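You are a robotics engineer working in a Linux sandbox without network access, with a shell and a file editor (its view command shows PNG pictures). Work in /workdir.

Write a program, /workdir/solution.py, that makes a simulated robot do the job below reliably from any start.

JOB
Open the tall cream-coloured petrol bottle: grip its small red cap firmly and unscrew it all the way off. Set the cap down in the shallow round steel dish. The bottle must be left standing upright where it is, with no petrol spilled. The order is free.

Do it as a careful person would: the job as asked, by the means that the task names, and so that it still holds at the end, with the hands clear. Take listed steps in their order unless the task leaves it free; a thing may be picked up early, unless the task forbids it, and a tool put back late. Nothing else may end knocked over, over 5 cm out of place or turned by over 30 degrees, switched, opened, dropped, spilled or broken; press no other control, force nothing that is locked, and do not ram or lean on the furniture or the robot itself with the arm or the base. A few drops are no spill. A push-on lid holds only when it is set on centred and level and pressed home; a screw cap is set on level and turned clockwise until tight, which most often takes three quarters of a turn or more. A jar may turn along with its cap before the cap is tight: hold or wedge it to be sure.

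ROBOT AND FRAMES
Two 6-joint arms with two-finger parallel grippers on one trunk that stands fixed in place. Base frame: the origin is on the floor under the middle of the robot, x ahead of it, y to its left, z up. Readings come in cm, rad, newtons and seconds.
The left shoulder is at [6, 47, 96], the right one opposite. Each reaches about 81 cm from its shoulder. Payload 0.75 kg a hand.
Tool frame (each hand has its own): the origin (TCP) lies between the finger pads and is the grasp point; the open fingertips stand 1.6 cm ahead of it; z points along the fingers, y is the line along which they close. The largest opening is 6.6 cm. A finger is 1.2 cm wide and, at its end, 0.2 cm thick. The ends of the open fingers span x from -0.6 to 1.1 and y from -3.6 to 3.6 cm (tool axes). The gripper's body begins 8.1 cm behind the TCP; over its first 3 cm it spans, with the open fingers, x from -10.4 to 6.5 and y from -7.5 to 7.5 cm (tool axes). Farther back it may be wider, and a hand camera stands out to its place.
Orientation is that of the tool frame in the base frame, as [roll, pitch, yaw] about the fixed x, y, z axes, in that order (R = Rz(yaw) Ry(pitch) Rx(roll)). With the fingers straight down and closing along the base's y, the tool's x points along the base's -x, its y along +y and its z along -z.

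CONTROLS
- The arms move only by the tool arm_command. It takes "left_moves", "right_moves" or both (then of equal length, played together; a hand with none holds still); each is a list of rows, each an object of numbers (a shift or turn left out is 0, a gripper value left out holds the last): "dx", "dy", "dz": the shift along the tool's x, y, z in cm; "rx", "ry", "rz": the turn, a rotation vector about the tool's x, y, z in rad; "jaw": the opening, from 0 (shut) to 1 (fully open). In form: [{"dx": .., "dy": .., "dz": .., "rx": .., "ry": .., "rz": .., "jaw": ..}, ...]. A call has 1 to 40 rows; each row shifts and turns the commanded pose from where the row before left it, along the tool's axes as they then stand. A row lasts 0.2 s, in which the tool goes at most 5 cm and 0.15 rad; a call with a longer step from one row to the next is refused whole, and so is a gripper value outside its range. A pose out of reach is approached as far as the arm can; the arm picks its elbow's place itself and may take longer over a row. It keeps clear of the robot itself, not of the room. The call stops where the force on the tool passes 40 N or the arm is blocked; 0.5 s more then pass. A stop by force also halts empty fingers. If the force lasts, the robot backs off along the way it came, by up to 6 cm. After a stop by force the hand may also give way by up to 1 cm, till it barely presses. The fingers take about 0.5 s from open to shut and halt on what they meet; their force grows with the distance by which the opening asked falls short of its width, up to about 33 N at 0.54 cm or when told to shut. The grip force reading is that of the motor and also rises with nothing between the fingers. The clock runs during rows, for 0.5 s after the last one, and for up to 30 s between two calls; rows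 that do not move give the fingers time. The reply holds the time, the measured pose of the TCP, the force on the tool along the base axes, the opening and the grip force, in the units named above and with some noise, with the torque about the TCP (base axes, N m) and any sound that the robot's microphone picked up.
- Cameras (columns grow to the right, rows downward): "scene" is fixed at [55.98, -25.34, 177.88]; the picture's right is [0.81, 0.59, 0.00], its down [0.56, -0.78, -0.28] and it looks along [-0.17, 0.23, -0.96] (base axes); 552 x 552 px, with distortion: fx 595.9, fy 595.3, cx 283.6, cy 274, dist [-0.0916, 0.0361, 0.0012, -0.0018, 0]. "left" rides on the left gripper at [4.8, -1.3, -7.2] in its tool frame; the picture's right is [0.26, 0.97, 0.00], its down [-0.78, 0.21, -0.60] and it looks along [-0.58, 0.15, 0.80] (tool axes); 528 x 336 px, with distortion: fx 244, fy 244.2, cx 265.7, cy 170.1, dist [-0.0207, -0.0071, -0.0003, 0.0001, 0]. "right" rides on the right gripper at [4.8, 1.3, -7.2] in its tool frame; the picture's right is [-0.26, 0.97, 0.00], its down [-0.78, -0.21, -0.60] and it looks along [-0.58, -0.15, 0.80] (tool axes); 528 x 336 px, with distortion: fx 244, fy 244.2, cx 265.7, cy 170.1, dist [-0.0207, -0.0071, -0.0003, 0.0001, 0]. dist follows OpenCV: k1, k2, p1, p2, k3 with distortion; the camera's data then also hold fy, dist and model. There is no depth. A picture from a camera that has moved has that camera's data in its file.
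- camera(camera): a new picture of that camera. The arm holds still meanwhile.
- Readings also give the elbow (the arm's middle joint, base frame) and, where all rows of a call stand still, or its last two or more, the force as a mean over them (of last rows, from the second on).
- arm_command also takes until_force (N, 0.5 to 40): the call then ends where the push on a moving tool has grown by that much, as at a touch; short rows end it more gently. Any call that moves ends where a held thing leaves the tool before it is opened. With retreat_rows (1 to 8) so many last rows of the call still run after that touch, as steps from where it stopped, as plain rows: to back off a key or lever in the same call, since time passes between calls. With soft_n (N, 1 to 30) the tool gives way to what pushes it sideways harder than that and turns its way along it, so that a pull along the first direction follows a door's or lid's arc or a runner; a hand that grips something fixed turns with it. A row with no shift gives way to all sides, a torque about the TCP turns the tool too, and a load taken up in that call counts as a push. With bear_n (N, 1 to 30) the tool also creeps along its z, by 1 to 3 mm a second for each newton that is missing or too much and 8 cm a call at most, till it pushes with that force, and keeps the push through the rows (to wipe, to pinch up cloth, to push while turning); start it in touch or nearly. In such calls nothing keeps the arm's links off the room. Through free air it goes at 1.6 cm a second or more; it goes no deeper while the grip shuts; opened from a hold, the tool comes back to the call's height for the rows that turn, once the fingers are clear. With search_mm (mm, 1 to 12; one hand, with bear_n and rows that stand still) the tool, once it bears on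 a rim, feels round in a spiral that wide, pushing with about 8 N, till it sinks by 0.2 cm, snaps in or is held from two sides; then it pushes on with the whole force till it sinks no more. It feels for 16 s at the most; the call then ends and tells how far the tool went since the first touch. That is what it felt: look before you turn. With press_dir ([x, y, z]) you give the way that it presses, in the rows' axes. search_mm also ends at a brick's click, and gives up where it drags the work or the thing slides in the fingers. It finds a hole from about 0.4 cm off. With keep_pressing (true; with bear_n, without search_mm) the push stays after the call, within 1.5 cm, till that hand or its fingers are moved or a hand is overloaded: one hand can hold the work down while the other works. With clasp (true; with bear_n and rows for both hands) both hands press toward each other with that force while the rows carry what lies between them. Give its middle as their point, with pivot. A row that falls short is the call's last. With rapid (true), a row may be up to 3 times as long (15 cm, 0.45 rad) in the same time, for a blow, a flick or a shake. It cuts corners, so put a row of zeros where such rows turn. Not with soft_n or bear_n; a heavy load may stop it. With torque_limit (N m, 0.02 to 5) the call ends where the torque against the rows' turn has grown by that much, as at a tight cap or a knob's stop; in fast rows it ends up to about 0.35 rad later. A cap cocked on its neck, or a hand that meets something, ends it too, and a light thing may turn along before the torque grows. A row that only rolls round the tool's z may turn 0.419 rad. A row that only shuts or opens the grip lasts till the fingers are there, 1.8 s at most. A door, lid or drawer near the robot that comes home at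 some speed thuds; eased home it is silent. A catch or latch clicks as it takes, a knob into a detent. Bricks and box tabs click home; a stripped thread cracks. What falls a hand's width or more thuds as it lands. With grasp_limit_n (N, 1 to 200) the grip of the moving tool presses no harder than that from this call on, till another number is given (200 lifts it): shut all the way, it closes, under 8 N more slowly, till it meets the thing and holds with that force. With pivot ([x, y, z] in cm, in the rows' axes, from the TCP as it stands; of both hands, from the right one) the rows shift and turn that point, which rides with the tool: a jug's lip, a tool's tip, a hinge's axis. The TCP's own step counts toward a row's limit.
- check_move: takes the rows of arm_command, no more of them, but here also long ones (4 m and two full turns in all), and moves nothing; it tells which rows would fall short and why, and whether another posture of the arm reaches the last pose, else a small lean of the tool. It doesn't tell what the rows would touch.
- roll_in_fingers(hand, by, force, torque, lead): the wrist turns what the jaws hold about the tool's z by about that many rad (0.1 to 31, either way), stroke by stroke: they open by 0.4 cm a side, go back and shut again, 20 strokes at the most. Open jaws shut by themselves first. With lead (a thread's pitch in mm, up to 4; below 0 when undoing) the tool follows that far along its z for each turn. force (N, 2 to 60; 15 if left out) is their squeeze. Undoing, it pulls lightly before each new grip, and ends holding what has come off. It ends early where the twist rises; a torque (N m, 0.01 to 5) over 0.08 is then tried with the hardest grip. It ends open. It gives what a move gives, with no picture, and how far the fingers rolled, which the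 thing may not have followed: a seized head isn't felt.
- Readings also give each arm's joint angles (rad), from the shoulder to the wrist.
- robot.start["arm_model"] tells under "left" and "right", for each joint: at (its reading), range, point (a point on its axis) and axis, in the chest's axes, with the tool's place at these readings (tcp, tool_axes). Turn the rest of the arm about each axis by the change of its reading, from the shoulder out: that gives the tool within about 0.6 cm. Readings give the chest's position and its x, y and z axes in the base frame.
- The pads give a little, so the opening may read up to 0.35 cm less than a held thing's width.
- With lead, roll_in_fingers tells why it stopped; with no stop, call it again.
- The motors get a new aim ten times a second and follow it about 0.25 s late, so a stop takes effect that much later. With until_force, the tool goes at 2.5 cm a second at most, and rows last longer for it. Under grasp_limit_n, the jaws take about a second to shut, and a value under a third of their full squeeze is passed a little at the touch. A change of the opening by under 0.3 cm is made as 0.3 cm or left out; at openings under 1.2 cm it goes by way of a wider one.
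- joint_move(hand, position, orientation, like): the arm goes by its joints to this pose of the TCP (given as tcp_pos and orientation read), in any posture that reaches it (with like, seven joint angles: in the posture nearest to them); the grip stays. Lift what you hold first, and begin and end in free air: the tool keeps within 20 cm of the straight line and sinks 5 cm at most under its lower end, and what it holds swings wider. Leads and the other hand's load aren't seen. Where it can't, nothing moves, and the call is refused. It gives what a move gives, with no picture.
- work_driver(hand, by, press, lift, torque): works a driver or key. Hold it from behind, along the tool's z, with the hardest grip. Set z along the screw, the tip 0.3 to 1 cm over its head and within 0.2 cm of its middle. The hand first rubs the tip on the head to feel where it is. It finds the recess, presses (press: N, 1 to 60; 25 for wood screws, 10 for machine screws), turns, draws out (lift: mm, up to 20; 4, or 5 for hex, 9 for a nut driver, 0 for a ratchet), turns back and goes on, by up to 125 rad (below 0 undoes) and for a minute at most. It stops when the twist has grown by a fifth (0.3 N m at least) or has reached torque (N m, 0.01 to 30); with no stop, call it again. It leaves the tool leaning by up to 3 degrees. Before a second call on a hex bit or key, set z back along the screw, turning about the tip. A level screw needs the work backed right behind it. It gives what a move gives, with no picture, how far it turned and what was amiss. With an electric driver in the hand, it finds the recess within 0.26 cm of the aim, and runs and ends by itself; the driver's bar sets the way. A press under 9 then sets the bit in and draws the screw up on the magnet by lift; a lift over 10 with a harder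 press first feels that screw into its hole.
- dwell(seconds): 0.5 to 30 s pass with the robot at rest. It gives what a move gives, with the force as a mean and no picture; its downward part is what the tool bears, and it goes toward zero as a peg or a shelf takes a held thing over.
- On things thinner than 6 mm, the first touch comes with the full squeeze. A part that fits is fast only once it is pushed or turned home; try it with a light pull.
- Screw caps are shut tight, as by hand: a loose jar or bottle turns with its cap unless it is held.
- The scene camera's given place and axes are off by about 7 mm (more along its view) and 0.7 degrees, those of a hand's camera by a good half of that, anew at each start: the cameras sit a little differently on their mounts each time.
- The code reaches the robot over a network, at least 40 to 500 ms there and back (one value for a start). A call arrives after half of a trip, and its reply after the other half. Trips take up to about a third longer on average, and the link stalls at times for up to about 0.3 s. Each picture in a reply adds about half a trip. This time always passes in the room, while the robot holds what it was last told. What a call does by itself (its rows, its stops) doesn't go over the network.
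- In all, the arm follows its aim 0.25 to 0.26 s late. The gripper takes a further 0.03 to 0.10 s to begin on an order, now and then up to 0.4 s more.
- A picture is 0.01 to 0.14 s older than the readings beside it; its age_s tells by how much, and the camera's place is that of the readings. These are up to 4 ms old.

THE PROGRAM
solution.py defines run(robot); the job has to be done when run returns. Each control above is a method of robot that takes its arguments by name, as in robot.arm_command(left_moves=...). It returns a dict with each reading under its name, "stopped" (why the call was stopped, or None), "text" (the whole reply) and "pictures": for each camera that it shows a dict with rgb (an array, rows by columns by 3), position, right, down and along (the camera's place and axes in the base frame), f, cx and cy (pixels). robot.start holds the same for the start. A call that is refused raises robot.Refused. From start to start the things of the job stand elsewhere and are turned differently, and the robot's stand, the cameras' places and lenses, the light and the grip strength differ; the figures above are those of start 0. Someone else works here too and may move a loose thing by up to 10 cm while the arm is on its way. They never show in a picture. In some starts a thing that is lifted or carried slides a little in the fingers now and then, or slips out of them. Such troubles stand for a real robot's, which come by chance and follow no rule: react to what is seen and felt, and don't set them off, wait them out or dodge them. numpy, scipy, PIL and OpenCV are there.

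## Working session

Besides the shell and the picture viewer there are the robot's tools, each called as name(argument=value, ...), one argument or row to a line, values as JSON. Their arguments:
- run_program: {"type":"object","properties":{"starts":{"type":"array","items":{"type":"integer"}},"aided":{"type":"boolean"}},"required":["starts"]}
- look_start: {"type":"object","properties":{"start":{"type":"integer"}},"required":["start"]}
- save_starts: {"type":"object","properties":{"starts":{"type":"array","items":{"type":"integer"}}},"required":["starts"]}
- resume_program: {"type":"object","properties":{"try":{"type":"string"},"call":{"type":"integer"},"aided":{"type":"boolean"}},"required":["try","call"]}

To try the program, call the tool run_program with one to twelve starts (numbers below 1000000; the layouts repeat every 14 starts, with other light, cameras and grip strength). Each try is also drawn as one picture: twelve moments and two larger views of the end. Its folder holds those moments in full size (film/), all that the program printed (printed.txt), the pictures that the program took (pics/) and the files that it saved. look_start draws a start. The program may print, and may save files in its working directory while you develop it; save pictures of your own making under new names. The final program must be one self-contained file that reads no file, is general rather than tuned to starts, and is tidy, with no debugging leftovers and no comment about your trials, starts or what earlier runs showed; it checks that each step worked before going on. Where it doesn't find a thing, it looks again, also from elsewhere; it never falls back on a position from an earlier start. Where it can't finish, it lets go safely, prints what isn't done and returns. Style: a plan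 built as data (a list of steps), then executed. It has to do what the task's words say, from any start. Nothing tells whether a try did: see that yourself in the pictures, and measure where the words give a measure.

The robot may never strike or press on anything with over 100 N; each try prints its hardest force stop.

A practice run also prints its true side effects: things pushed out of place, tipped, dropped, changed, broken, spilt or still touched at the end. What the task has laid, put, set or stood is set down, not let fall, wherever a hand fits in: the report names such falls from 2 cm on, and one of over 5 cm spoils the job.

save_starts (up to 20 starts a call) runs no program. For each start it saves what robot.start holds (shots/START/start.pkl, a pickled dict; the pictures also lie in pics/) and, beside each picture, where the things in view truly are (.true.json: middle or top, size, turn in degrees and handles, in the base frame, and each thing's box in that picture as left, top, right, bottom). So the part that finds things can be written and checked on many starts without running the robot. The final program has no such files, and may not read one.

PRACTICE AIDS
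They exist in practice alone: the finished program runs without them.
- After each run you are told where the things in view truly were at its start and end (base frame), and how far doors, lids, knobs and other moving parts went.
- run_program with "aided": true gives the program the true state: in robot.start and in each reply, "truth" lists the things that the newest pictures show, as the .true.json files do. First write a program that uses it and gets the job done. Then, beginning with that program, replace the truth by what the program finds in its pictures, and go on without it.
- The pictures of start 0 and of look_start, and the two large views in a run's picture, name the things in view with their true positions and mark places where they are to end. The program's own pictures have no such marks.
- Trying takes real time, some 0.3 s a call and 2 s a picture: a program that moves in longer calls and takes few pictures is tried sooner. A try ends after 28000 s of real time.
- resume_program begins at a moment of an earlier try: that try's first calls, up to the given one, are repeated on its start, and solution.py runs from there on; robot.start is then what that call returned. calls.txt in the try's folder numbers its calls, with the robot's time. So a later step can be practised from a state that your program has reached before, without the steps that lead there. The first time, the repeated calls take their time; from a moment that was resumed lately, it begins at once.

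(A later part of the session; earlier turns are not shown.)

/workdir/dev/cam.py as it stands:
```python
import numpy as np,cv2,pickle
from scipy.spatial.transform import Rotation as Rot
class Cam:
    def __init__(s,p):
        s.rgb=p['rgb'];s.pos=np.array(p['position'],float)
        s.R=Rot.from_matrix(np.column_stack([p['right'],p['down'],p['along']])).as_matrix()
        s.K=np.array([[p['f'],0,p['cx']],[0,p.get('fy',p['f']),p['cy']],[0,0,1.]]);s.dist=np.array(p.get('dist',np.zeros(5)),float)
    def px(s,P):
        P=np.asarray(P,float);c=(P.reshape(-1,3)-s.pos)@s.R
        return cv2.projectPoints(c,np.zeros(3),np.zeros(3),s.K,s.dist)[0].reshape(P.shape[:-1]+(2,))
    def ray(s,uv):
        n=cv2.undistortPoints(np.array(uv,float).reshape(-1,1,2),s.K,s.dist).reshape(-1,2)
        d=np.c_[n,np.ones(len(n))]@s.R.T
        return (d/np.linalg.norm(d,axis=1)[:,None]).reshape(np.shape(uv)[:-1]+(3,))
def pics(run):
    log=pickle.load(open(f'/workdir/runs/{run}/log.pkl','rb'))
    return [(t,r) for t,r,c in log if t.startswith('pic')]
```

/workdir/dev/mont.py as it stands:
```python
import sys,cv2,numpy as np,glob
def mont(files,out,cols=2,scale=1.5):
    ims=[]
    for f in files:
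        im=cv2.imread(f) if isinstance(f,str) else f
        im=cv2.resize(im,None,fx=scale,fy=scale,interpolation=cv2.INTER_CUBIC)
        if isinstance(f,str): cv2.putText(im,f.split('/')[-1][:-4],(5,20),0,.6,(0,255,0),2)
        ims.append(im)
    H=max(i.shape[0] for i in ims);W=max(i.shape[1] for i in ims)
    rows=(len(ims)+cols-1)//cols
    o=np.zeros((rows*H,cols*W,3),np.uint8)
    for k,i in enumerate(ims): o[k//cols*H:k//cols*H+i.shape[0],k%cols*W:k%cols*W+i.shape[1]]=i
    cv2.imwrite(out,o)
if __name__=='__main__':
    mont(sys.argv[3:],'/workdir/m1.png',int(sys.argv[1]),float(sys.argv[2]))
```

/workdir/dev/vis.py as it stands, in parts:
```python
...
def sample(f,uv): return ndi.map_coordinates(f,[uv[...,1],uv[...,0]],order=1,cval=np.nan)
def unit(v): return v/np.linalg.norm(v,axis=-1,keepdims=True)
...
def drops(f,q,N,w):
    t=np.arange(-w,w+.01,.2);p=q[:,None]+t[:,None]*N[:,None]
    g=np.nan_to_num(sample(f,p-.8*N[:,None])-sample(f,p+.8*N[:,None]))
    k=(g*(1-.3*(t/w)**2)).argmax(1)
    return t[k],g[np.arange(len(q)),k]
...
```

```bash
cd /workdir; cut -c1-190 runs/003_start0/printed.txt | sed 's/q=\[.*//' | head -110; ls runs/003_start0/pics/*.png | xargs -n1 basename | tr '\n' ' '
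```

```text
aside t=2.2 left p=[ 31.42  25.46 112.98] err=[ 0.31 -0.01 -0.34] rerr=[0.1 0.5 0.1] F=[10.8, -10.9, 10.8] T=[0.37, 0.27, 0.04] gap=6.6 g=0.0 
[0.32 0.77 0.   1.38 1.87 1.39 0.94]
pre t=6.8 left p=[ 53.27  11.43 100.12] err=[-0.43 -0.17  0.32] rerr=[-0.4 -0.1 -0.7] F=[-6.4, 3.4, 3.5] T=[-0.11, -0.12, -0.43] gap=6.6 g=0.2 
  cap left [ 54.2    1.18 103.32] tool [ 1.67 -1.06 10.59] {'drop': 1.196, 'roll': 0.016, 'score': 0.984, 'raw': 6.62}
   TRUTH [('lid', [53.7, 0.6, 102.3], 119.0, 0), ('petrol', [53.7, 0.6, 90.4], 119.0, 0)]
settle t=9.8 left p=[ 54.4    6.14 100.74] err=[-0.23  0.29  0.24] rerr=[-0.3  0.3 -0.3] F=[-19.1, 9.9, 3.5] T=[-0.09, -0.17, -0.45] gap=6.6 g=0.0 
  cap left [ 54.07   1.05 103.13] tool [1.63 0.32 5.38] {'drop': 1.203, 'roll': 0.002, 'score': 0.878, 'raw': 6.962}
   TRUTH [('lid', [53.7, 0.6, 102.3], 119.0, 0), ('petrol', [53.7, 0.6, 90.4], 119.0, 0)]
settle t=12.7 left p=[ 54.15   0.95 100.54] err=[-0.15  0.19  0.15] rerr=[-0.1  0.3 -0.3] F=[-20.5, 12.8, 3.8] T=[-0.09, -0.12, -0.46] gap=6.6 g=0.1 
settle t=13.8 left p=[ 54.15   0.95 100.54] err=[-0.07  0.08  0.06] rerr=[-0.1  0.3 -0.3] F=[-13.3, 8.4, 3.1] T=[-0.03, -0.14, -0.37] gap=6.6 g=0.2 
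  cap left [ 53.99   1.15 103.  ] tool [2.46 0.17 0.15] {'drop': 1.191, 'roll': 0.004, 'score': 0.73, 'raw': 6.082}
   TRUTH [('lid', [53.7, 0.6, 102.3], 119.0, 0), ('petrol', [53.7, 0.6, 90.4], 119.0, 0)]
settle t=16.2 left p=[ 54.19   0.96 100.21] err=[ 0.13 -0.11  0.67] rerr=[-0.3 -0.1 -0. ] F=[4.3, -2.9, 4.1] T=[0.41, 0.0, 0.36] gap=6.6 g=0.0 
settle t=17.3 left p=[53.91  1.08 99.56] err=[ 0.04 -0.18  0.63] rerr=[-0.2 -0.1 -0.1] F=[4.5, -4.2, 5.2] T=[0.38, 0.03, 0.32] gap=6.6 g=0.1 
  cap left [ 54.03   1.09 102.96] tool [ 3.36 -0.12  0.47] {'drop': 1.187, 'roll': 0.012, 'score': 0.863, 'raw': 5.968}
   TRUTH [('lid', [53.7, 0.6, 102.3], 119.0, 0), ('petrol', [53.7, 0.6, 90.4], 119.0, 0)]
hold t=20.0 left p=[53.99  1.16 99.65] err=[ 0.12 -0.1   0.72] rerr=[-0.5 -0.1  0. ] F=[5.4, -4.3, 3.8] T=[0.4, 0.11, 0.23] gap=4.26 g=33.0 
  cap left [ 53.65   1.12 102.98] tool [3.28 0.33 0.53] {'drop': 1.188, 'roll': 0.025, 'score': 0.871, 'raw': 5.865}
   TRUTH [('lid', [53.4, 0.6, 102.4], 119.0, 1), ('petrol', [53.5, 0.6, 90.4], 119.0, 1)]
aside t=22.9 right p=[ 29.45 -24.38 115.58] err=[ 0.25  0.19 -0.5 ] rerr=[-0.4  0.7 -0.1] F=[9.0, 9.8, 9.9] T=[-0.41, 0.21, -0.07] gap=6.6 g=0.0 
[ 1.05  0.42  0.    1.29 -0.98  0.83  1.26]
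pre t=25.9 right p=[ 46.13  -1.7  107.03] err=[-0.04 -0.29  0.23] rerr=[ 0.1  0.3 -0.6] F=[-6.5, -10.7, 0.2] T=[-0.17, 0.18, -0.3] gap=6.6 g=0.1 
  cap right [ 54.03   0.79 103.13] tool [-0.8   0.45  9.12] {'drop': 1.196, 'roll': 0.008, 'score': 0.872, 'raw': 6.545}
   TRUTH [('lid', [53.4, 0.7, 102.4], 119.0, 1), ('petrol', [53.5, 0.6, 90.4], 119.0, 1)]
settle t=28.5 right p=[ 50.27   0.06 105.51] err=[-0.18 -0.06  0.1 ] rerr=[ 0.1  0.2 -0.1] F=[-11.8, -15.6, -3.0] T=[-0.34, 0.03, -0.35] gap=6.6 g=0.0 
  cap right [ 53.9    0.92 102.9 ] tool [ 0.38 -0.1   4.54] {'drop': 1.181, 'roll': 0.011, 'score': 0.899, 'raw': 6.77}
   TRUTH [('lid', [53.4, 0.7, 102.4], 119.0, 1), ('petrol', [53.5, 0.6, 90.4], 119.0, 1)]
settle t=31.2 right p=[ 53.56   0.8  103.38] err=[-0.25 -0.11  0.07] rerr=[ 0.   0.3 -0.2] F=[-12.6, -17.3, -1.8] T=[-0.28, 0.07, -0.37] gap=6.6 g=0.0 
  cap right [ 53.9    1.06 102.73] tool [0.36 0.16 0.67] {'drop': 1.197, 'roll': 0.016, 'score': 0.976, 'raw': 6.843}
   TRUTH [('lid', [53.4, 0.6, 102.4], 119.0, 1), ('petrol', [53.5, 0.6, 90.4], 119.0, 1)]
grip t=33.4 right p=[ 53.58   0.94 103.39] err=[-0.23  0.03  0.08] rerr=[-0.1  0.4 -0. ] F=[-13.5, -19.8, -0.1] T=[0.22, -0.24, 0.32] gap=3.17 g=33.0 
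turn 0 t=38.1 right p=[ 53.09   1.36 102.46] err=[-0.92  0.65 -0.85] rerr=[-0.8  1.4  0.9] F=[-24.5, -12.0, -1.5] T=[0.25, -0.2, -0.35] gap=3.17 g=33.6 
 t=38.1 left p=[54.15  1.26 99.68] err=[0.28 0.   0.75] rerr=[-0.7 -0.3  0.4] F=[5.3, -2.7, 4.7] T=[0.02, -0.03, 0.0] gap=4.21 g=31.9 
  cap right [ 53.17   1.78 101.93] tool [0.24 0.01 0.64] {'drop': 1.299, 'roll': 0.019, 'score': 0.911, 'raw': 5.329}
   TRUTH [('lid', [53.6, 0.8, 102.4], 177.0, 0), ('petrol', [53.6, 0.7, 90.4], 119.0, 0)]
  cap left [ 53.83   1.28 103.03] tool [3.32 0.3  0.49] {'drop': 1.25, 'roll': 0.017, 'score': 0.798, 'raw': 5.337}
   TRUTH [('lid', [53.6, 0.8, 102.4], 177.0, 0), ('petrol', [53.6, 0.7, 90.4], 119.0, 0)]
pull t=41.8 right p=[ 53.13   1.34 102.46] err=[-0.88  0.63 -1.85] rerr=[-1.4  1.8  1.1] F=[-25.2, -12.3, -5.9] T=[0.4, -0.18, -0.36] gap=3.17 g=33.3 
 t=41.8 left p=[54.14  1.25 99.68] err=[ 0.27 -0.01  0.75] rerr=[-0.8 -0.1  0.4] F=[6.8, -4.7, 3.8] T=[0.13, 0.05, 0.09] gap=4.21 g=31.8 
  cap right [ 53.23   1.72 101.92] tool [ 0.25 -0.02  0.62] {'drop': 1.304, 'roll': 0.02, 'score': 0.879, 'raw': 5.296}
   TRUTH [('lid', [53.6, 0.8, 102.4], 177.0, 0), ('petrol', [53.6, 0.7, 90.4], 119.0, 0)]
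  cap left [ 53.85   1.25 103.03] tool [3.32 0.28 0.51] {'drop': 1.256, 'roll': 0.012, 'score': 0.766, 'raw': 5.37}
   TRUTH [('lid', [53.6, 0.8, 102.4], 177.0, 0), ('petrol', [53.6, 0.7, 90.4], 119.0, 0)]
unpull t=44.8 right p=[ 53.19   1.42 102.47] err=[-0.82  0.71 -0.84] rerr=[-0.6  1.4  1.1] F=[8.6, 9.1, 4.8] T=[-0.42, 0.4, 0.39] gap=3.17 g=33.2 
open t=46.7 right p=[ 53.11   1.5  102.57] err=[-0.9   0.79 -0.74] rerr=[-0.4  1.4  1.4] F=[6.2, 3.7, 1.4] T=[-0.27, 0.16, 0.36] gap=6.58 g=0.0 
  cap right [ 53.16   1.74 101.9 ] tool [ 0.45 -0.01  0.55] {'drop': 1.266, 'roll': 0.021, 'score': 0.968, 'raw': 6.223}
   TRUTH [('lid', [53.6, 0.8, 102.4], 177.0, 0), ('petrol', [53.6, 0.7, 90.4], 119.0, 0)]
back t=50.1 right p=[ 53.71   0.77 103.42] err=[-0.1  -0.14  0.11] rerr=[0.1 0.4 0.1] F=[-11.3, -17.5, -3.1] T=[0.21, 0.0, 0.22] gap=6.58 g=0.1 
  cap right [ 54.14   1.2  102.81] tool [0.26 0.3  0.76] {'drop': 1.266, 'roll': 0.018, 'score': 1.0, 'raw': 6.438}
   TRUTH [('lid', [53.6, 0.8, 102.4], 177.0, 0), ('petrol', [53.6, 0.7, 90.4], 119.0, 0)]
settle t=52.0 right p=[ 53.93   1.19 103.39] err=[-0.03 -0.07  0.19] rerr=[ 0.4  0.2 -0.2] F=[-12.8, -19.7, -3.8] T=[0.17, -0.23, 0.34] gap=6.58 g=0.0 
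  cap right [ 54.11   1.2  102.78] tool [ 0.44 -0.05  0.46] {'drop': 1.258, 'roll': 0.014, 'score': 0.992, 'raw': 6.417}
   TRUTH [('lid', [53.6, 0.8, 102.4], 177.0, 0), ('petrol', [53.6, 0.7, 90.4], 119.0, 0)]
grip t=54.4 right p=[ 53.98   1.15 103.39] err=[ 0.02 -0.11  0.19] rerr=[ 0.2  0.2 -0.3] F=[-1.2, -2.3, 2.8] T=[-0.17, 0.11, -0.24] gap=3.07 g=32.5 
turn 1 t=59.1 right p=[ 53.24   1.7  102.55] err=[-0.92  0.64 -0.65] rerr=[-0.5  1.2  0.6] F=[-23.5, -12.0, 0.0] T=[-0.09, -0.17, -0.29] gap=3.07 g=32.8 
 t=59.1 left p=[54.22  1.36 99.67] err=[0.35 0.1  0.74] rerr=[-0.9 -0.2  0.5] F=[5.0, -2.1, 4.2] T=[0.02, 0.05, 0.15] gap=4.21 g=31.5 
  cap right [ 53.23   1.86 102.  ] tool [0.39 0.03 0.41] {'drop': 1.357, 'roll': 0.02, 'score': 0.927, 'raw': 5.767}
   TRUTH [('lid', [53.7, 0.8, 102.5], -124.0, 0), ('petrol', [53.7, 0.8, 90.4], 119.0, 0)]
  cap left [ 53.85   0.62 102.97] tool [3.15 0.36 1.24] {'drop': 1.401, 'roll': 0.018, 'score': 0.774, 'raw': 5.058}
   TRUTH [('lid', [53.7, 0.8, 102.5], -124.0, 0), ('petrol', [53.7, 0.8, 90.4], 119.0, 0)]
pull t=62.7 right p=[ 53.33   1.72 102.49] err=[-0.83  0.66 -1.71] rerr=[-1.2  1.8  0.8] F=[-25.3, -13.6, -5.3] T=[0.38, -0.21, -0.37] gap=3.07 g=32.9 
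 t=62.7 left p=[54.26  1.4  99.68] err=[0.39 0.14 0.75] rerr=[-0.9 -0.1  0.6] F=[8.9, -5.4, 4.0] T=[0.08, 0.1, 0.13] gap=4.21 g=31.5 
  cap right [ 53.31   1.83 102.  ] tool [0.37 0.03 0.34] {'drop': 1.357, 'roll': 0.025, 'score': 0.887, 'raw': 5.809}
   TRUTH [('lid', [53.7, 0.9, 102.5], -123.0, 1), ('petrol', [53.7, 0.8, 90.4], 119.0, 0)]
  cap left [ 53.91   0.68 102.99] tool [3.16 0.36 1.22] {'drop': 1.395, 'roll': 0.018, 'score': 0.782, 'raw': 5.147}
   TRUTH [('lid', [53.7, 0.9, 102.5], -123.0, 1), ('petrol', [53.7, 0.8, 90.4], 119.0, 0)]
unpull t=65.6 right p=[ 53.36   1.78 102.52] err=[-0.8   0.72 -0.68] rerr=[-0.4  1.9  0.7] F=[4.8, 5.1, 4.3] T=[-0.38, 0.47, 0.3] gap=3.07 g=32.3 
open t=67.5 right p=[ 53.35   1.78 102.52] err=[-0.81  0.72 -0.68] rerr=[-0.4  1.8  0.8] F=[-0.2, -0.7, 0.2] T=[-0.03, 0.19, 0.22] gap=6.55 g=0.1 
  cap right [ 53.19   1.73 102.  ] tool [0.5  0.13 0.19] {'drop': 1.337, 'roll': 0.021, 'score': 0.976, 'raw': 6.464}
   TRUTH [('lid', [53.6, 0.8, 102.5], -123.0, 0), ('petrol', [53.6, 0.8, 90.4], 119.0, 0)]
back t=71.0 right p=[ 53.84   1.27 103.25] err=[-0.12  0.01  0.05] rerr=[0.2 0.4 0.3] F=[-11.3, -18.3, -3.2] T=[0.23, -0.03, 0.24] gap=6.55 g=0.0 
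  cap right [ 54.12   1.2  102.85] tool [ 0.22 -0.14  0.41] {'drop': 1.331, 'roll': 0.018, 'score': 0.976, 'raw': 6.476}
   TRUTH [('lid', [53.6, 0.8, 102.5], -123.0, 0), ('petrol', [53.6, 0.8, 90.4], 119.0, 0)]
settle t=72.9 right p=[ 53.86   1.23 103.27] err=[-0.11  0.11 -0.05] rerr=[0.1 0.2 0.1] F=[-7.4, -14.3, -2.8] T=[0.24, -0.1, 0.34] gap=6.55 g=0.2 
  cap right [ 54.12   1.19 102.86] tool [ 0.24 -0.11  0.41] {'drop': 1.33, 'roll': 0.019, 'score': 0.992, 'raw': 6.462}
   TRUTH [('lid', [53.6, 0.8, 102.5], -123.0, 0), ('petrol', [53.6, 0.8, 90.4], 119.0, 0)]
grip t=75.1 right p=[ 53.89   1.12 103.22] err=[-0.08  0.   -0.1 ] rerr=[ 0.1  0.4 -0.1] F=[-5.4, -8.7, -0.2] T=[0.13, -0.04, 0.3] gap=3.12 g=33.0 
turn 2 t=79.8 right p=[ 53.21   1.54 102.39] err=[-0.96  0.62 -0.93] rerr=[-1.   1.1  0.6] F=[-24.2, -12.8, -0.7] T=[-0.07, -0.25, -0.32] gap=3.09 g=32.6 
 t=79.8 left p=[54.19  1.36 99.68] err=[0.32 0.1  0.75] rerr=[-1.  -0.4  0.6] F=[7.2, -3.7, 4.1] T=[0.0, -0.07, -0.03] gap=4.19 g=30.8 
  cap right [ 53.32   1.87 102.04] tool [ 0.12 -0.03  0.48] {'drop': 1.433, 'roll': 0.018, 'score': 0.927, 'raw': 5.375}
   TRUTH [('lid', [53.6, 0.8, 102.6], -65.0, 0), ('petrol', [53.7, 0.8, 90.4], 119.0, 0)]
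  cap left [ 53.86   1.28 103.15] tool [3.42 0.31 0.62] {'drop': 1.38, 'roll': 0.015, 'score': 0.839, 'raw': 5.598}
   TRUTH [('lid', [53.6, 0.8, 102.6], -65.0, 0), ('petrol', [53.7, 0.8, 90.4], 119.0, 0)]
pull t=83.2 right p=[ 53.29   1.59 102.37] err=[-0.88  0.67 -1.95] rerr=[-1.5  1.5  0.9] F=[-26.6, -15.4, -7.6] T=[0.39, -0.27, -0.37] gap=3.09 g=33.3 
 t=83.2 left p=[54.27  1.42 99.69] err=[0.4  0.16 0.76] rerr=[-1.  -0.   0.5] F=[7.6, -4.1, 4.6] T=[0.13, 0.0, 0.02] gap=4.19 g=30.6 
  cap right [ 53.38   1.89 102.06] tool [ 0.09 -0.02  0.43] {'drop': 1.435, 'roll': 0.022, 'score': 0.887, 'raw': 5.208}
   TRUTH [('lid', [53.7, 0.9, 102.6], -65.0, 1), ('petrol', [53.7, 0.8, 90.4], 119.0, 0)]
  cap left [ 53.92   1.35 103.17] tool [3.42 0.34 0.61] {'drop': 1.382, 'roll': 0.009, 'score': 0.798, 'raw': 5.321}
   TRUTH [('lid', [53.7, 0.9, 102.6], -65.0, 1), ('petrol', [53.7, 0.8, 90.4], 119.0, 0)]
unpull t=86.1 right p=[ 53.3    1.66 102.36] err=[-0.87  0.74 -0.96] rerr=[-1.1  1.3  1.1] F=[-1.4, 1.3, 0.5] T=[-0.36, 0.32, 0.37] gap=3.09 g=33.5 
open t=87.6 right p=[ 53.86   1.24 102.53] err=[-0.31  0.32 -0.79] rerr=[-0.6  1.1  0.4] F=[-8.3, -5.6, -2.4] T=[-0.27, 0.23, 0.33] gap=6.6 g=0.1 
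  cap right [ 53.25   1.84 102.03] tool [0.21 0.73 0.63] {'drop': 1.408, 'roll': 0.027, 'score': 0.984, 'raw': 6.567}
   TRUTH [('lid', [53.7, 0.9, 102.6], -65.0, 0), ('petrol', [53.7, 0.8, 90.4], 119.0, 0)]
back t=91.1 right p=[ 53.68   1.23 103.48] err=[-0.29  0.11  0.16] rerr=[0.3 0.2 0.2] F=[-11.9, -18.5, -3.2] T=[0.22, -0.03, 0.25] gap=6.6 g=0.2 
  cap right [ 54.19   1.25 102.93] tool [ 0.23 -0.11  0.71] {'drop': 1.388, 'roll': 0.02, 'score': 0.992, 'raw': 6.795}
   TRUTH [('lid', [53.7, 0.9, 102.6], -65.0, 0), ('petrol', [53.7, 0.8, 90.4], 119.0, 0)]
settle t=93.0 right p=[ 53.7    1.38 103.49] err=[-0.51  0.31  0.22] rerr=[0.4 0.3 0.1] F=[-13.1, -19.0, -3.0] T=[0.05, -0.16, 0.14] gap=6.6 g=0.0 
  cap right [ 54.2    1.25 102.91] tool [ 0.27 -0.26  0.68] {'drop': 1.392, 'roll': 0.017, 'score': 0.976, 'raw': 6.85}
   TRUTH [('lid', [53.7, 0.9, 102.6], -65.0, 0), ('petrol', [53.7, 0.8, 90.4], 119.0, 0)]
grip t=95.3 right p=[ 53.89   1.21 103.49] err=[-0.32  0.14  0.22] rerr=[-0.   0.4 -0.2] F=[-15.2, -22.0, -0.6] T=[0.29, -0.3, 0.31] gap=3.17 g=33.2 
turn 3 t=100.0 right p=[ 53.31   1.55 102.63] err=[-1.1   0.68 -0.64] rerr=[-0.5  1.4  0.4] F=[-23.5, -12.3, -1.3] T=[-0.04, -0.1, -0.38] gap=3.17 g=33.4 
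 t=100.0 left p=[54.31  1.51 99.68] err=[0.44 0.25 0.75] rerr=[-1.  -0.3  0.6] F=[7.2, -2.7, 4.3] T=[0.07, -0.02, 0.07] gap=4.19 g=30.6 
  cap right [ 53.4    1.97 102.12] tool [0.21 0.01 0.63] {'drop': 1.491, 'roll': 0.021, 'score': 0.903, 'raw': 5.314}
   TRUTH [('lid', [53.8, 1.0, 102.6], -6.0, 0), ('petrol', [53.8, 0.9, 90.4], 120.0, 0)]
  cap left [ 53.96   1.33 103.22] tool [3.47 0.34 0.73] {'drop': 1.471, 'roll': 0.01, 'score': 0.79, 'raw': 5.463}
   TRUTH [('lid', [53.8, 1.0, 102.6], -6.0, 0), ('petrol', [53.8, 0.9, 90.4], 120.0, 0)]
pull t=103.4 right p=[ 53.39   1.59 102.62] err=[-1.02  0.72 -1.65] rerr=[-0.8  2.1  0.6] F=[-25.2, -13.2, -4.7] T=[0.39, -0.08, -0.38] gap=3.17 g=33.1 
 t=103.4 left p=[54.37  1.55 99.73] err=[0.5  0.29 0.8 ] rerr=[-1.1 -0.1  0.7] F=[7.5, -2.8, 3.4] T=[-0.08, 0.07, -0.11] gap=4.19 g=30.7 
  cap right [ 53.44   2.01 102.11] tool [0.22 0.04 0.62] {'drop': 1.489, 'roll': 0.023, 'score': 0.887, 'raw': 5.147}
   TRUTH [('lid', [53.9, 1.0, 102.6], -6.0, 1), ('petrol', [53.8, 0.9, 90.4], 120.0, 1)]
000_left.png 000_right.png 000_scene.png 004_left.png 006_left.png 010_left.png 013_left.png 016_left.png 020_right.png 022_right.png 025_right.png 029_right.png 030_left.png 031_scene.png 033_right.png 034_left.png 038_right.png 040_right.png 043_right.png 047_right.png 048_left.png 049_scene.png 051_right.png 052_left.png 056_right.png 058_right.png 061_right.png 065_right.png 066_left.png 068_right.png 069_left.png 073_right.png 076_right.png 078_right.png 082_right.png 083_left.png 085_right.png 086_left.png 090_right.png 092_right.png 095_right.png 099_right.png 100_left.png 102_right.png 103_left.png 106_right.png 107_left.png 108_scene.png 
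```

```bash
cd /workdir/runs/003_start0/pics; python3 ../../../dev/mont.py 3 1.15 013_left.png 016_left.png 030_left.png 025_right.png 029_right.png 038_right.png 099_right.png 102_right.png 106_right.png 100_left.png 103_left.png 107_left.png
```

```text
(no output)
```

View /workdir/m1.png

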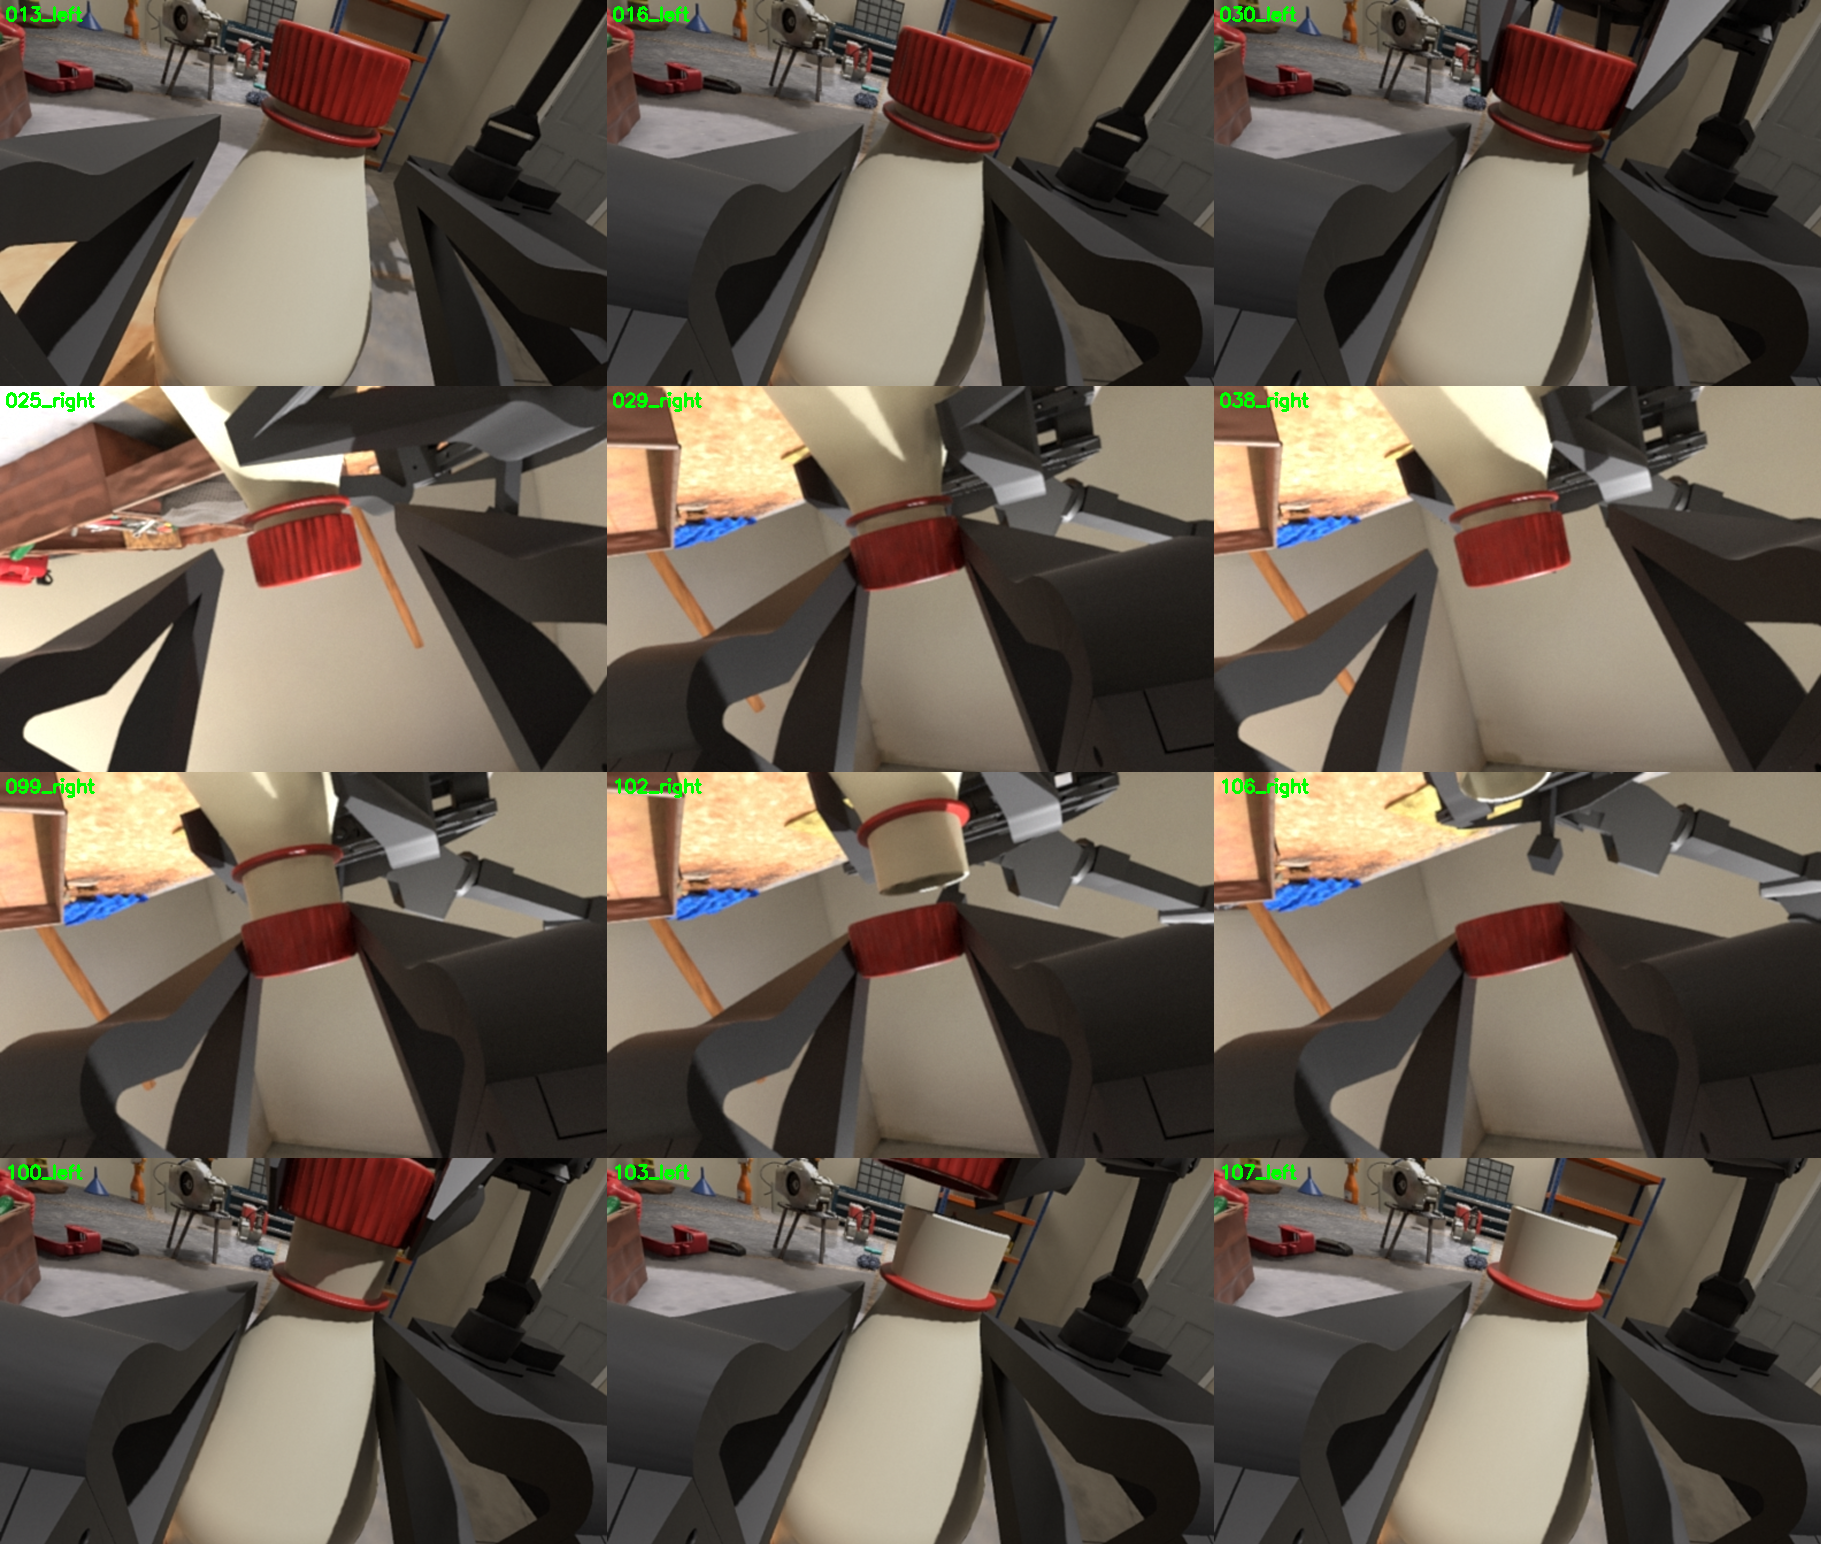

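save_starts(
  starts=[20,21,22,23,24,25,26,27,28,29,30,31,32,33,34,35,36,37,38,39],
)

```text
shots/20: start.pkl, pics/000_scene.true.json, pics/000_right.true.json, pics/000_left.true.json
shots/21: start.pkl, pics/000_scene.true.json, pics/000_right.true.json, pics/000_left.true.json
shots/22: start.pkl, pics/000_scene.true.json, pics/000_right.true.json, pics/000_left.true.json
shots/23: start.pkl, pics/000_scene.true.json, pics/000_right.true.json, pics/000_left.true.json
shots/24: start.pkl, pics/000_scene.true.json, pics/000_right.true.json, pics/000_left.true.json
shots/25: start.pkl, pics/000_scene.true.json, pics/000_right.true.json, pics/000_left.true.json
shots/26: start.pkl, pics/000_scene.true.json, pics/000_right.true.json, pics/000_left.true.json
shots/27: start.pkl, pics/000_scene.true.json, pics/000_right.true.json, pics/000_left.true.json
shots/28: start.pkl, pics/000_scene.true.json, pics/000_right.true.json, pics/000_left.true.json
shots/29: start.pkl, pics/000_scene.true.json, pics/000_right.true.json, pics/000_left.true.json
shots/30: start.pkl, pics/000_scene.true.json, pics/000_right.true.json, pics/000_left.true.json
shots/31: start.pkl, pics/000_scene.true.json, pics/000_right.true.json, pics/000_left.true.json
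shots/32: start.pkl, pics/000_scene.true.json, pics/000_right.true.json, pics/000_left.true.json
shots/33: start.pkl, pics/000_scene.true.json, pics/000_right.true.json, pics/000_left.true.json
shots/34: start.pkl, pics/000_scene.true.json, pics/000_right.true.json, pics/000_left.true.json
shots/35: start.pkl, pics/000_scene.true.json, pics/000_right.true.json, pics/000_left.true.json
shots/36: start.pkl, pics/000_scene.true.json, pics/000_right.true.json, pics/000_left.true.json
shots/37: start.pkl, pics/000_scene.true.json, pics/000_right.true.json, pics/000_left.true.json
shots/38: start.pkl, pics/000_scene.true.json, pics/000_right.true.json, pics/000_left.true.json
shots/39: start.pkl, pics/000_scene.true.json, pics/000_right.true.json, pics/000_left.true.json
```

save_starts(
  starts=[40,41,42,43,44,45,46,47,48,49,50,51,52,53,54,55,56,57,58,59],
)

```text
shots/40: start.pkl, pics/000_scene.true.json, pics/000_right.true.json, pics/000_left.true.json
shots/41: start.pkl, pics/000_scene.true.json, pics/000_right.true.json, pics/000_left.true.json
shots/42: start.pkl, pics/000_scene.true.json, pics/000_right.true.json, pics/000_left.true.json
shots/43: start.pkl, pics/000_scene.true.json, pics/000_right.true.json, pics/000_left.true.json
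shots/44: start.pkl, pics/000_scene.true.json, pics/000_right.true.json, pics/000_left.true.json
shots/45: start.pkl, pics/000_scene.true.json, pics/000_right.true.json, pics/000_left.true.json
shots/46: start.pkl, pics/000_scene.true.json, pics/000_right.true.json, pics/000_left.true.json
shots/47: start.pkl, pics/000_scene.true.json, pics/000_right.true.json, pics/000_left.true.json
shots/48: start.pkl, pics/000_scene.true.json, pics/000_right.true.json, pics/000_left.true.json
shots/49: start.pkl, pics/000_scene.true.json, pics/000_right.true.json, pics/000_left.true.json
shots/50: start.pkl, pics/000_scene.true.json, pics/000_right.true.json, pics/000_left.true.json
shots/51: start.pkl, pics/000_scene.true.json, pics/000_right.true.json, pics/000_left.true.json
shots/52: start.pkl, pics/000_scene.true.json, pics/000_right.true.json, pics/000_left.true.json
shots/53: start.pkl, pics/000_scene.true.json, pics/000_right.true.json, pics/000_left.true.json
shots/54: start.pkl, pics/000_scene.true.json, pics/000_right.true.json, pics/000_left.true.json
shots/55: start.pkl, pics/000_scene.true.json, pics/000_right.true.json, pics/000_left.true.json
shots/56: start.pkl, pics/000_scene.true.json, pics/000_right.true.json, pics/000_left.true.json
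shots/57: start.pkl, pics/000_scene.true.json, pics/000_right.true.json, pics/000_left.true.json
shots/58: start.pkl, pics/000_scene.true.json, pics/000_right.true.json, pics/000_left.true.json
shots/59: start.pkl, pics/000_scene.true.json, pics/000_right.true.json, pics/000_left.true.json
```

save_starts(
  starts=[60,61,62,63,64,65,66,67,68,69,70,71,72,73,74,75,76,77,78,79],
)

```text
shots/60: start.pkl, pics/000_scene.true.json, pics/000_right.true.json, pics/000_left.true.json
shots/61: start.pkl, pics/000_scene.true.json, pics/000_right.true.json, pics/000_left.true.json
shots/62: start.pkl, pics/000_scene.true.json, pics/000_right.true.json, pics/000_left.true.json
shots/63: start.pkl, pics/000_scene.true.json, pics/000_right.true.json, pics/000_left.true.json
shots/64: start.pkl, pics/000_scene.true.json, pics/000_right.true.json, pics/000_left.true.json
shots/65: start.pkl, pics/000_scene.true.json, pics/000_right.true.json, pics/000_left.true.json
shots/66: start.pkl, pics/000_scene.true.json, pics/000_right.true.json, pics/000_left.true.json
shots/67: start.pkl, pics/000_scene.true.json, pics/000_right.true.json, pics/000_left.true.json
shots/68: start.pkl, pics/000_scene.true.json, pics/000_right.true.json, pics/000_left.true.json
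shots/69: start.pkl, pics/000_scene.true.json, pics/000_right.true.json, pics/000_left.true.json
shots/70: start.pkl, pics/000_scene.true.json, pics/000_right.true.json, pics/000_left.true.json
shots/71: start.pkl, pics/000_scene.true.json, pics/000_right.true.json, pics/000_left.true.json
shots/72: start.pkl, pics/000_scene.true.json, pics/000_right.true.json, pics/000_left.true.json
shots/73: start.pkl, pics/000_scene.true.json, pics/000_right.true.json, pics/000_left.true.json
shots/74: start.pkl, pics/000_scene.true.json, pics/000_right.true.json, pics/000_left.true.json
shots/75: start.pkl, pics/000_scene.true.json, pics/000_right.true.json, pics/000_left.true.json
shots/76: start.pkl, pics/000_scene.true.json, pics/000_right.true.json, pics/000_left.true.json
shots/77: start.pkl, pics/000_scene.true.json, pics/000_right.true.json, pics/000_left.true.json
shots/78: start.pkl, pics/000_scene.true.json, pics/000_right.true.json, pics/000_left.true.json
shots/79: start.pkl, pics/000_scene.true.json, pics/000_right.true.json, pics/000_left.true.json
```

```bash
cd /workdir/dev; cat > t4.py <<'EOF'
from cam import *
from scipy import ndimage as ndi
from scipy.optimize import least_squares
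from mont import mont
np.set_printoptions(precision=2,suppress=True,linewidth=200)
def toolcam(s,c):
    cam=Cam(s['pictures'][c]);R=Rot.from_euler('xyz',s[c+'_orientation']).as_matrix()
    cam.pos=R.T@(cam.pos-s[c+'_tcp_pos']);cam.R=R.T@cam.R;return cam
s=pickle.load(open('../shots/0/start.pkl','rb'));cam=toolcam(s,'left')
def ony(uv,y):
    d=cam.ray(np.array(uv)/1.6);return cam.pos+d*(y-cam.pos[1])/d[1]
print(ony((306,158),-3.3),ony((305,198),-3.3),ony((112,535),-3.3),ony((565,226),3.3),ony((549,258),3.3),ony((607,535),3.3))
r1=cam.ray(np.array((0,192))/1.6);r2=cam.ray(np.array((843,378))/1.6)
for z in(0,-1,-2,-3):print(z,cam.pos+r1*(z-cam.pos[2])/r1[2],cam.pos+r2*(z-cam.pos[2])/r2[2])
import json
for i in range(80):
    s=pickle.load(open(f'../shots/{i}/start.pkl','rb'));p=s['pictures']
    print(i,p['scene']['position'],p['scene']['along'],round(p['scene']['f']),p['scene']['rgb'].shape[:2],p['left']['f'],toolcam(s,'left').pos,toolcam(s,'right').pos,s['chest position'][2]) if i>=20 and (p['scene']['along'][2]>-.93 or i<26) else 0
EOF
python3 t4.py
```

```text
[ 0.69 -3.3   2.34] [-0.62 -3.3   2.67] [-0.37 -3.3  -5.71] [1.08 3.3  1.23] [0.13 3.3  1.16] [-1.16  3.3  -4.82]
0 [-0.6  -8.99  0.  ] [-0.92 13.37  0.  ]
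-1 [ 0.16 -7.93 -1.  ] [-0.12 11.34 -1.  ]
-2 [ 0.91 -6.86 -2.  ] [ 0.68  9.31 -2.  ]
-3 [ 1.67 -5.8  -3.  ] [ 1.48  7.28 -3.  ]
20 [ 54.08 -36.95 181.06] [-0.23  0.31 -0.92] 483 (552, 552) 244.0 [ 4.89 -1.27 -7.23] [ 4.79  1.38 -7.18] 95.99
21 [ 14.01 -21.22 179.67] [ 0.34  0.21 -0.91] 584 (552, 552) 244.0 [ 4.89 -1.28 -7.25] [ 4.82  1.33 -7.21] 96.01
22 [ 64.13 -46.81 213.3 ] [-0.19  0.26 -0.95] 677 (552, 552) 244.0 [ 4.88 -1.27 -7.23] [ 4.74  1.36 -7.09] 96.0
23 [  9.08 -21.97 183.35] [ 0.3   0.17 -0.94] 416 (552, 552) 244.0 [ 4.86 -1.25 -7.24] [ 4.81  1.36 -7.19] 95.99
24 [ 57.92  29.24 202.47] [-0.24 -0.06 -0.97] 423 (552, 552) 244.0 [ 4.87 -1.29 -7.24] [ 4.8   1.38 -7.21] 95.99
25 [ 36.71  -8.02 187.88] [-0.05  0.11 -0.99] 647 (552, 552) 244.0 [ 4.86 -1.29 -7.25] [ 4.81  1.36 -7.2 ] 96.01
30 [ 67.31  -8.21 182.59] [-0.39 -0.01 -0.92] 412 (552, 552) 244.0 [ 4.91 -1.29 -7.23] [ 4.81  1.34 -7.18] 95.99
38 [ 82.94  27.26 195.99] [-0.42 -0.04 -0.91] 441 (552, 552) 244.0 [ 4.9  -1.24 -7.26] [ 4.8   1.34 -7.21] 95.97
39 [  2.67 -17.6  181.56] [ 0.4   0.07 -0.91] 414 (552, 552) 244.0 [ 4.88 -1.3  -7.23] [ 4.78  1.35 -7.22] 95.99
40 [ 54.26 -23.55 175.86] [-0.22  0.3  -0.93] 584 (552, 552) 244.0 [ 4.88 -1.31 -7.22] [ 4.71  1.34 -7.09] 96.0
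41 [ 61.7  -26.54 175.45] [-0.31  0.27 -0.91] 530 (552, 552) 244.0 [ 4.89 -1.26 -7.23] [ 4.78  1.38 -7.19] 95.99
45 [ 45.5  -30.17 173.6 ] [-0.19  0.34 -0.92] 609 (552, 552) 244.0 [ 4.9  -1.28 -7.23] [ 4.81  1.35 -7.19] 96.0
50 [ 65.44  34.21 191.84] [-0.24 -0.46 -0.85] 677 (552, 552) 244.0 [ 4.87 -1.28 -7.22] [ 4.76  1.36 -7.21] 95.99
52 [ 55.4   25.24 177.62] [-0.17 -0.34 -0.93] 641 (552, 552) 244.0 [ 4.9  -1.26 -7.27] [ 4.79  1.37 -7.2 ] 95.99
54 [ 66.41  -0.39 175.81] [-0.4   0.05 -0.92] 652 (552, 552) 244.0 [ 4.91 -1.26 -7.23] [ 4.8   1.36 -7.18] 96.01
56 [ 71.07   2.07 175.97] [-0.37 -0.14 -0.92] 677 (552, 552) 244.0 [ 4.89 -1.29 -7.26] [ 4.77  1.37 -7.21] 95.99
62 [ 66.11 -46.66 212.59] [-0.26  0.29 -0.92] 677 (552, 552) 244.0 [ 4.88 -1.27 -7.24] [ 4.82  1.35 -7.19] 96.0
64 [ 77.21  12.7  192.78] [-0.41 -0.05 -0.91] 446 (552, 552) 244.0 [ 4.9  -1.27 -7.26] [ 4.77  1.4  -7.2 ] 96.0
73 [ 66.5  -30.71 204.96] [-0.31  0.25 -0.92] 677 (552, 552) 244.0 [ 4.87 -1.28 -7.26] [ 4.77  1.35 -7.21] 96.02
```

```bash
cd /workdir/dev; cat > t5.py <<'EOF'
from cam import *
from scipy import ndimage as ndi
from scipy.optimize import least_squares
from mont import mont
UP=np.array([0,0,1.]);exec(open('vis.py').read())
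np.set_printoptions(precision=3,suppress=True,linewidth=200)
def toolcam(s,c):
    cam=Cam(s['pictures'][c]);R=Rot.from_euler('xyz',s[c+'_orientation']).as_matrix()
    cam.pos=R.T@(cam.pos-s[c+'_tcp_pos']);cam.R=R.T@cam.R;return cam
# polyline back of finger -> tip corner -> tip corner -> pad edge ; y measured from the pad plane
V=np.array([[1.2,2.3,-2.5],[.6,.1,1.6],[-.55,0,1.6],[-.9,0,-3.5]])
def pts(V,gap):
    P=[];T=[]
    for s in(1,-1):
        W=(V+[0,gap/2,0])*[1,s,1]
        for k,n in enumerate((24,8,24)):
            t=np.linspace(.1,.9,n)[:,None];P.append(W[k]+t*(W[k+1]-W[k]));T.append(np.tile(s*(W[k+1]-W[k]),(n,1)))
    return np.concatenate(P),np.concatenate(T)
def normals(cam,P,T):
    q=cam.px(P);t=unit(cam.px(P+.01*T)-q);return q,np.c_[t[:,1],-t[:,0]]
data=[]
for i in range(80):
    s=pickle.load(open(f'../shots/{i}/start.pkl','rb'))
    for c in('left','right'):
        cam=toolcam(s,c);g=cv2.GaussianBlur(cam.rgb.astype('f4').max(2),(0,0),.8);data.append(dict(cam=cam,g=g,L=np.log(g+15),gap=6.6,id=(i,c)))
def search(D,V,grid,off0):
    cam=D['cam'];P,T=pts(V,D['gap']);q,N=normals(cam,P+off0,T)
    if (N[24:32]*(q.mean(0)-q[24:32])).sum()<0:N=-N
    J=np.stack([(cam.px(P+off0+.01*e)-q)/.01 for e in np.eye(3)])
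    u=q+np.tensordot(grid,J,1)
    sc=np.nan_to_num(sample(D['L'],u+2*N)-sample(D['L'],u-2*N)).clip(-.5,.5).mean(1);k=sc.argmax();return off0+grid[k],sc[k]
def G(r,s): a=np.arange(-r,r+1e-6,s);return np.stack(np.meshgrid(a,a,a),-1).reshape(-1,3)
for it in range(4):
    for D in data:
        if it<2:
            D['off'],_=search(D,V,G(.9,.1),np.zeros(3))
        D['off'],D['s']=search(D,V,G(.12,.03),D['off'])
        P,T=pts(V,6.6);q,N=normals(D['cam'],P+D['off'],T)
        if (N[24:32]*(q.mean(0)-q[24:32])).sum()<0:N=-N
        t,g=drops(-D['g'],q,N,(10,5,3,2)[it]);D['e']=q+t[:,None]*N;D['N']=N;D['w']=(g>6)*1.
    # joint refine
    for k in range(8):
        def mk(x): return np.array([[x[0],x[1],-2.5],[x[2],x[3],1.6+x[7]],[x[4],0,1.6+x[7]],[x[5],0,-3.5]])
        x0=np.array([V[0,0],V[0,1],V[1,0],V[1,1],V[2,0],V[3,0],0,V[1,2]-1.6])
        def res(D,V,off): return ((D['cam'].px(pts(V,6.6)[0]+off)-D['e'])*D['N']).sum(1)*D['w']
        for D in data: D['off']=least_squares(lambda o:res(D,V,o),D['off'],loss='soft_l1',f_scale=.5,max_nfev=5).x
        m=np.mean([D['off'] for D in data],0)
        for D in data:D['off']=D['off']-m
        V=mk(least_squares(lambda x:np.concatenate([res(D,mk(x),D['off']) for D in data]),x0,loss='soft_l1',f_scale=.5,max_nfev=8).x)
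        if k>=2 and it<3:break
    O=np.array([D['off'] for D in data]);print(V,m,O[::2].mean(0),O[1::2].mean(0),O.std(0),np.abs(O).max(0),np.median([np.abs(res(D,V,D['off'])).mean() for D in data]),np.sort([D['s'] for D in data])[:8])
ims=[]
for D in data[:6]:
    im=cv2.resize((255*(D['cam'].rgb[:,:,::-1]/255.)**.6).astype('u1'),None,fx=1.5,fy=1.5)
    for u in D['cam'].px(pts(V,6.6)[0]+D['off']):cv2.circle(im,tuple(((u+.5)*1.5).astype(int)),1,(0,255,0),-1)
    ims.append(im);print(D['id'],D['off'])
mont(ims[:4],'/workdir/m1.png',2,1)
pickle.dump({D['id']:D['off'] for D in data},open('offs.pkl','wb'))
EOF
time python3 t5.py
```

```text
[[ 1.734  1.846 -2.5  ]
 [ 1.003 -0.088  1.468]
 [-0.094  0.     1.468]
 [-0.967  0.    -3.5  ]] [ 0.006  0.019 -0.019] [ 0.073 -0.098 -0.04 ] [-0.073  0.098  0.04 ] [0.353 0.266 0.369] [1.123 0.654 0.926] 0.7976359100905084 [0.3   0.309 0.374 0.384 0.4   0.408 0.41  0.41 ]
[[ 1.784  1.67  -2.5  ]
 [ 1.042 -0.133  1.384]
 [-0.118  0.     1.384]
 [-1.012  0.    -3.5  ]] [ 0.     0.019 -0.002] [ 0.072 -0.113 -0.041] [-0.072  0.113  0.041] [0.347 0.268 0.367] [1.087 0.659 1.044] 0.729977858861999 [0.416 0.43  0.435 0.44  0.443 0.445 0.454 0.46 ]
[[ 1.794  1.642 -2.5  ]
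 [ 1.056 -0.146  1.358]
 [-0.125  0.     1.358]
 [-1.006  0.    -3.5  ]] [-0.     0.019  0.   ] [ 0.072 -0.116 -0.041] [-0.072  0.116  0.041] [0.345 0.269 0.366] [1.081 0.661 1.037] 0.6821812756485954 [0.407 0.437 0.444 0.448 0.455 0.461 0.461 0.461]
[[ 1.799  1.632 -2.5  ]
 [ 1.063 -0.15   1.347]
 [-0.128  0.     1.347]
 [-0.998  0.    -3.5  ]] [-0.     0.019  0.001] [ 0.073 -0.117 -0.042] [-0.073  0.117  0.042] [0.345 0.269 0.366] [1.088 0.66  1.039] 0.6095572588425873 [0.406 0.436 0.445 0.448 0.456 0.459 0.462 0.462]
(0, 'left') [0.048 0.067 0.064]
(0, 'right') [-0.185  0.083  0.207]
(1, 'left') [-0.158 -0.086  0.543]
(1, 'right') [-0.47   0.285  0.014]
(2, 'left') [ 0.456 -0.313 -0.322]
(2, 'right') [-0.527  0.284  0.463]
real	0m48.406s
user	1m14.176s
sys	0m2.394s
```

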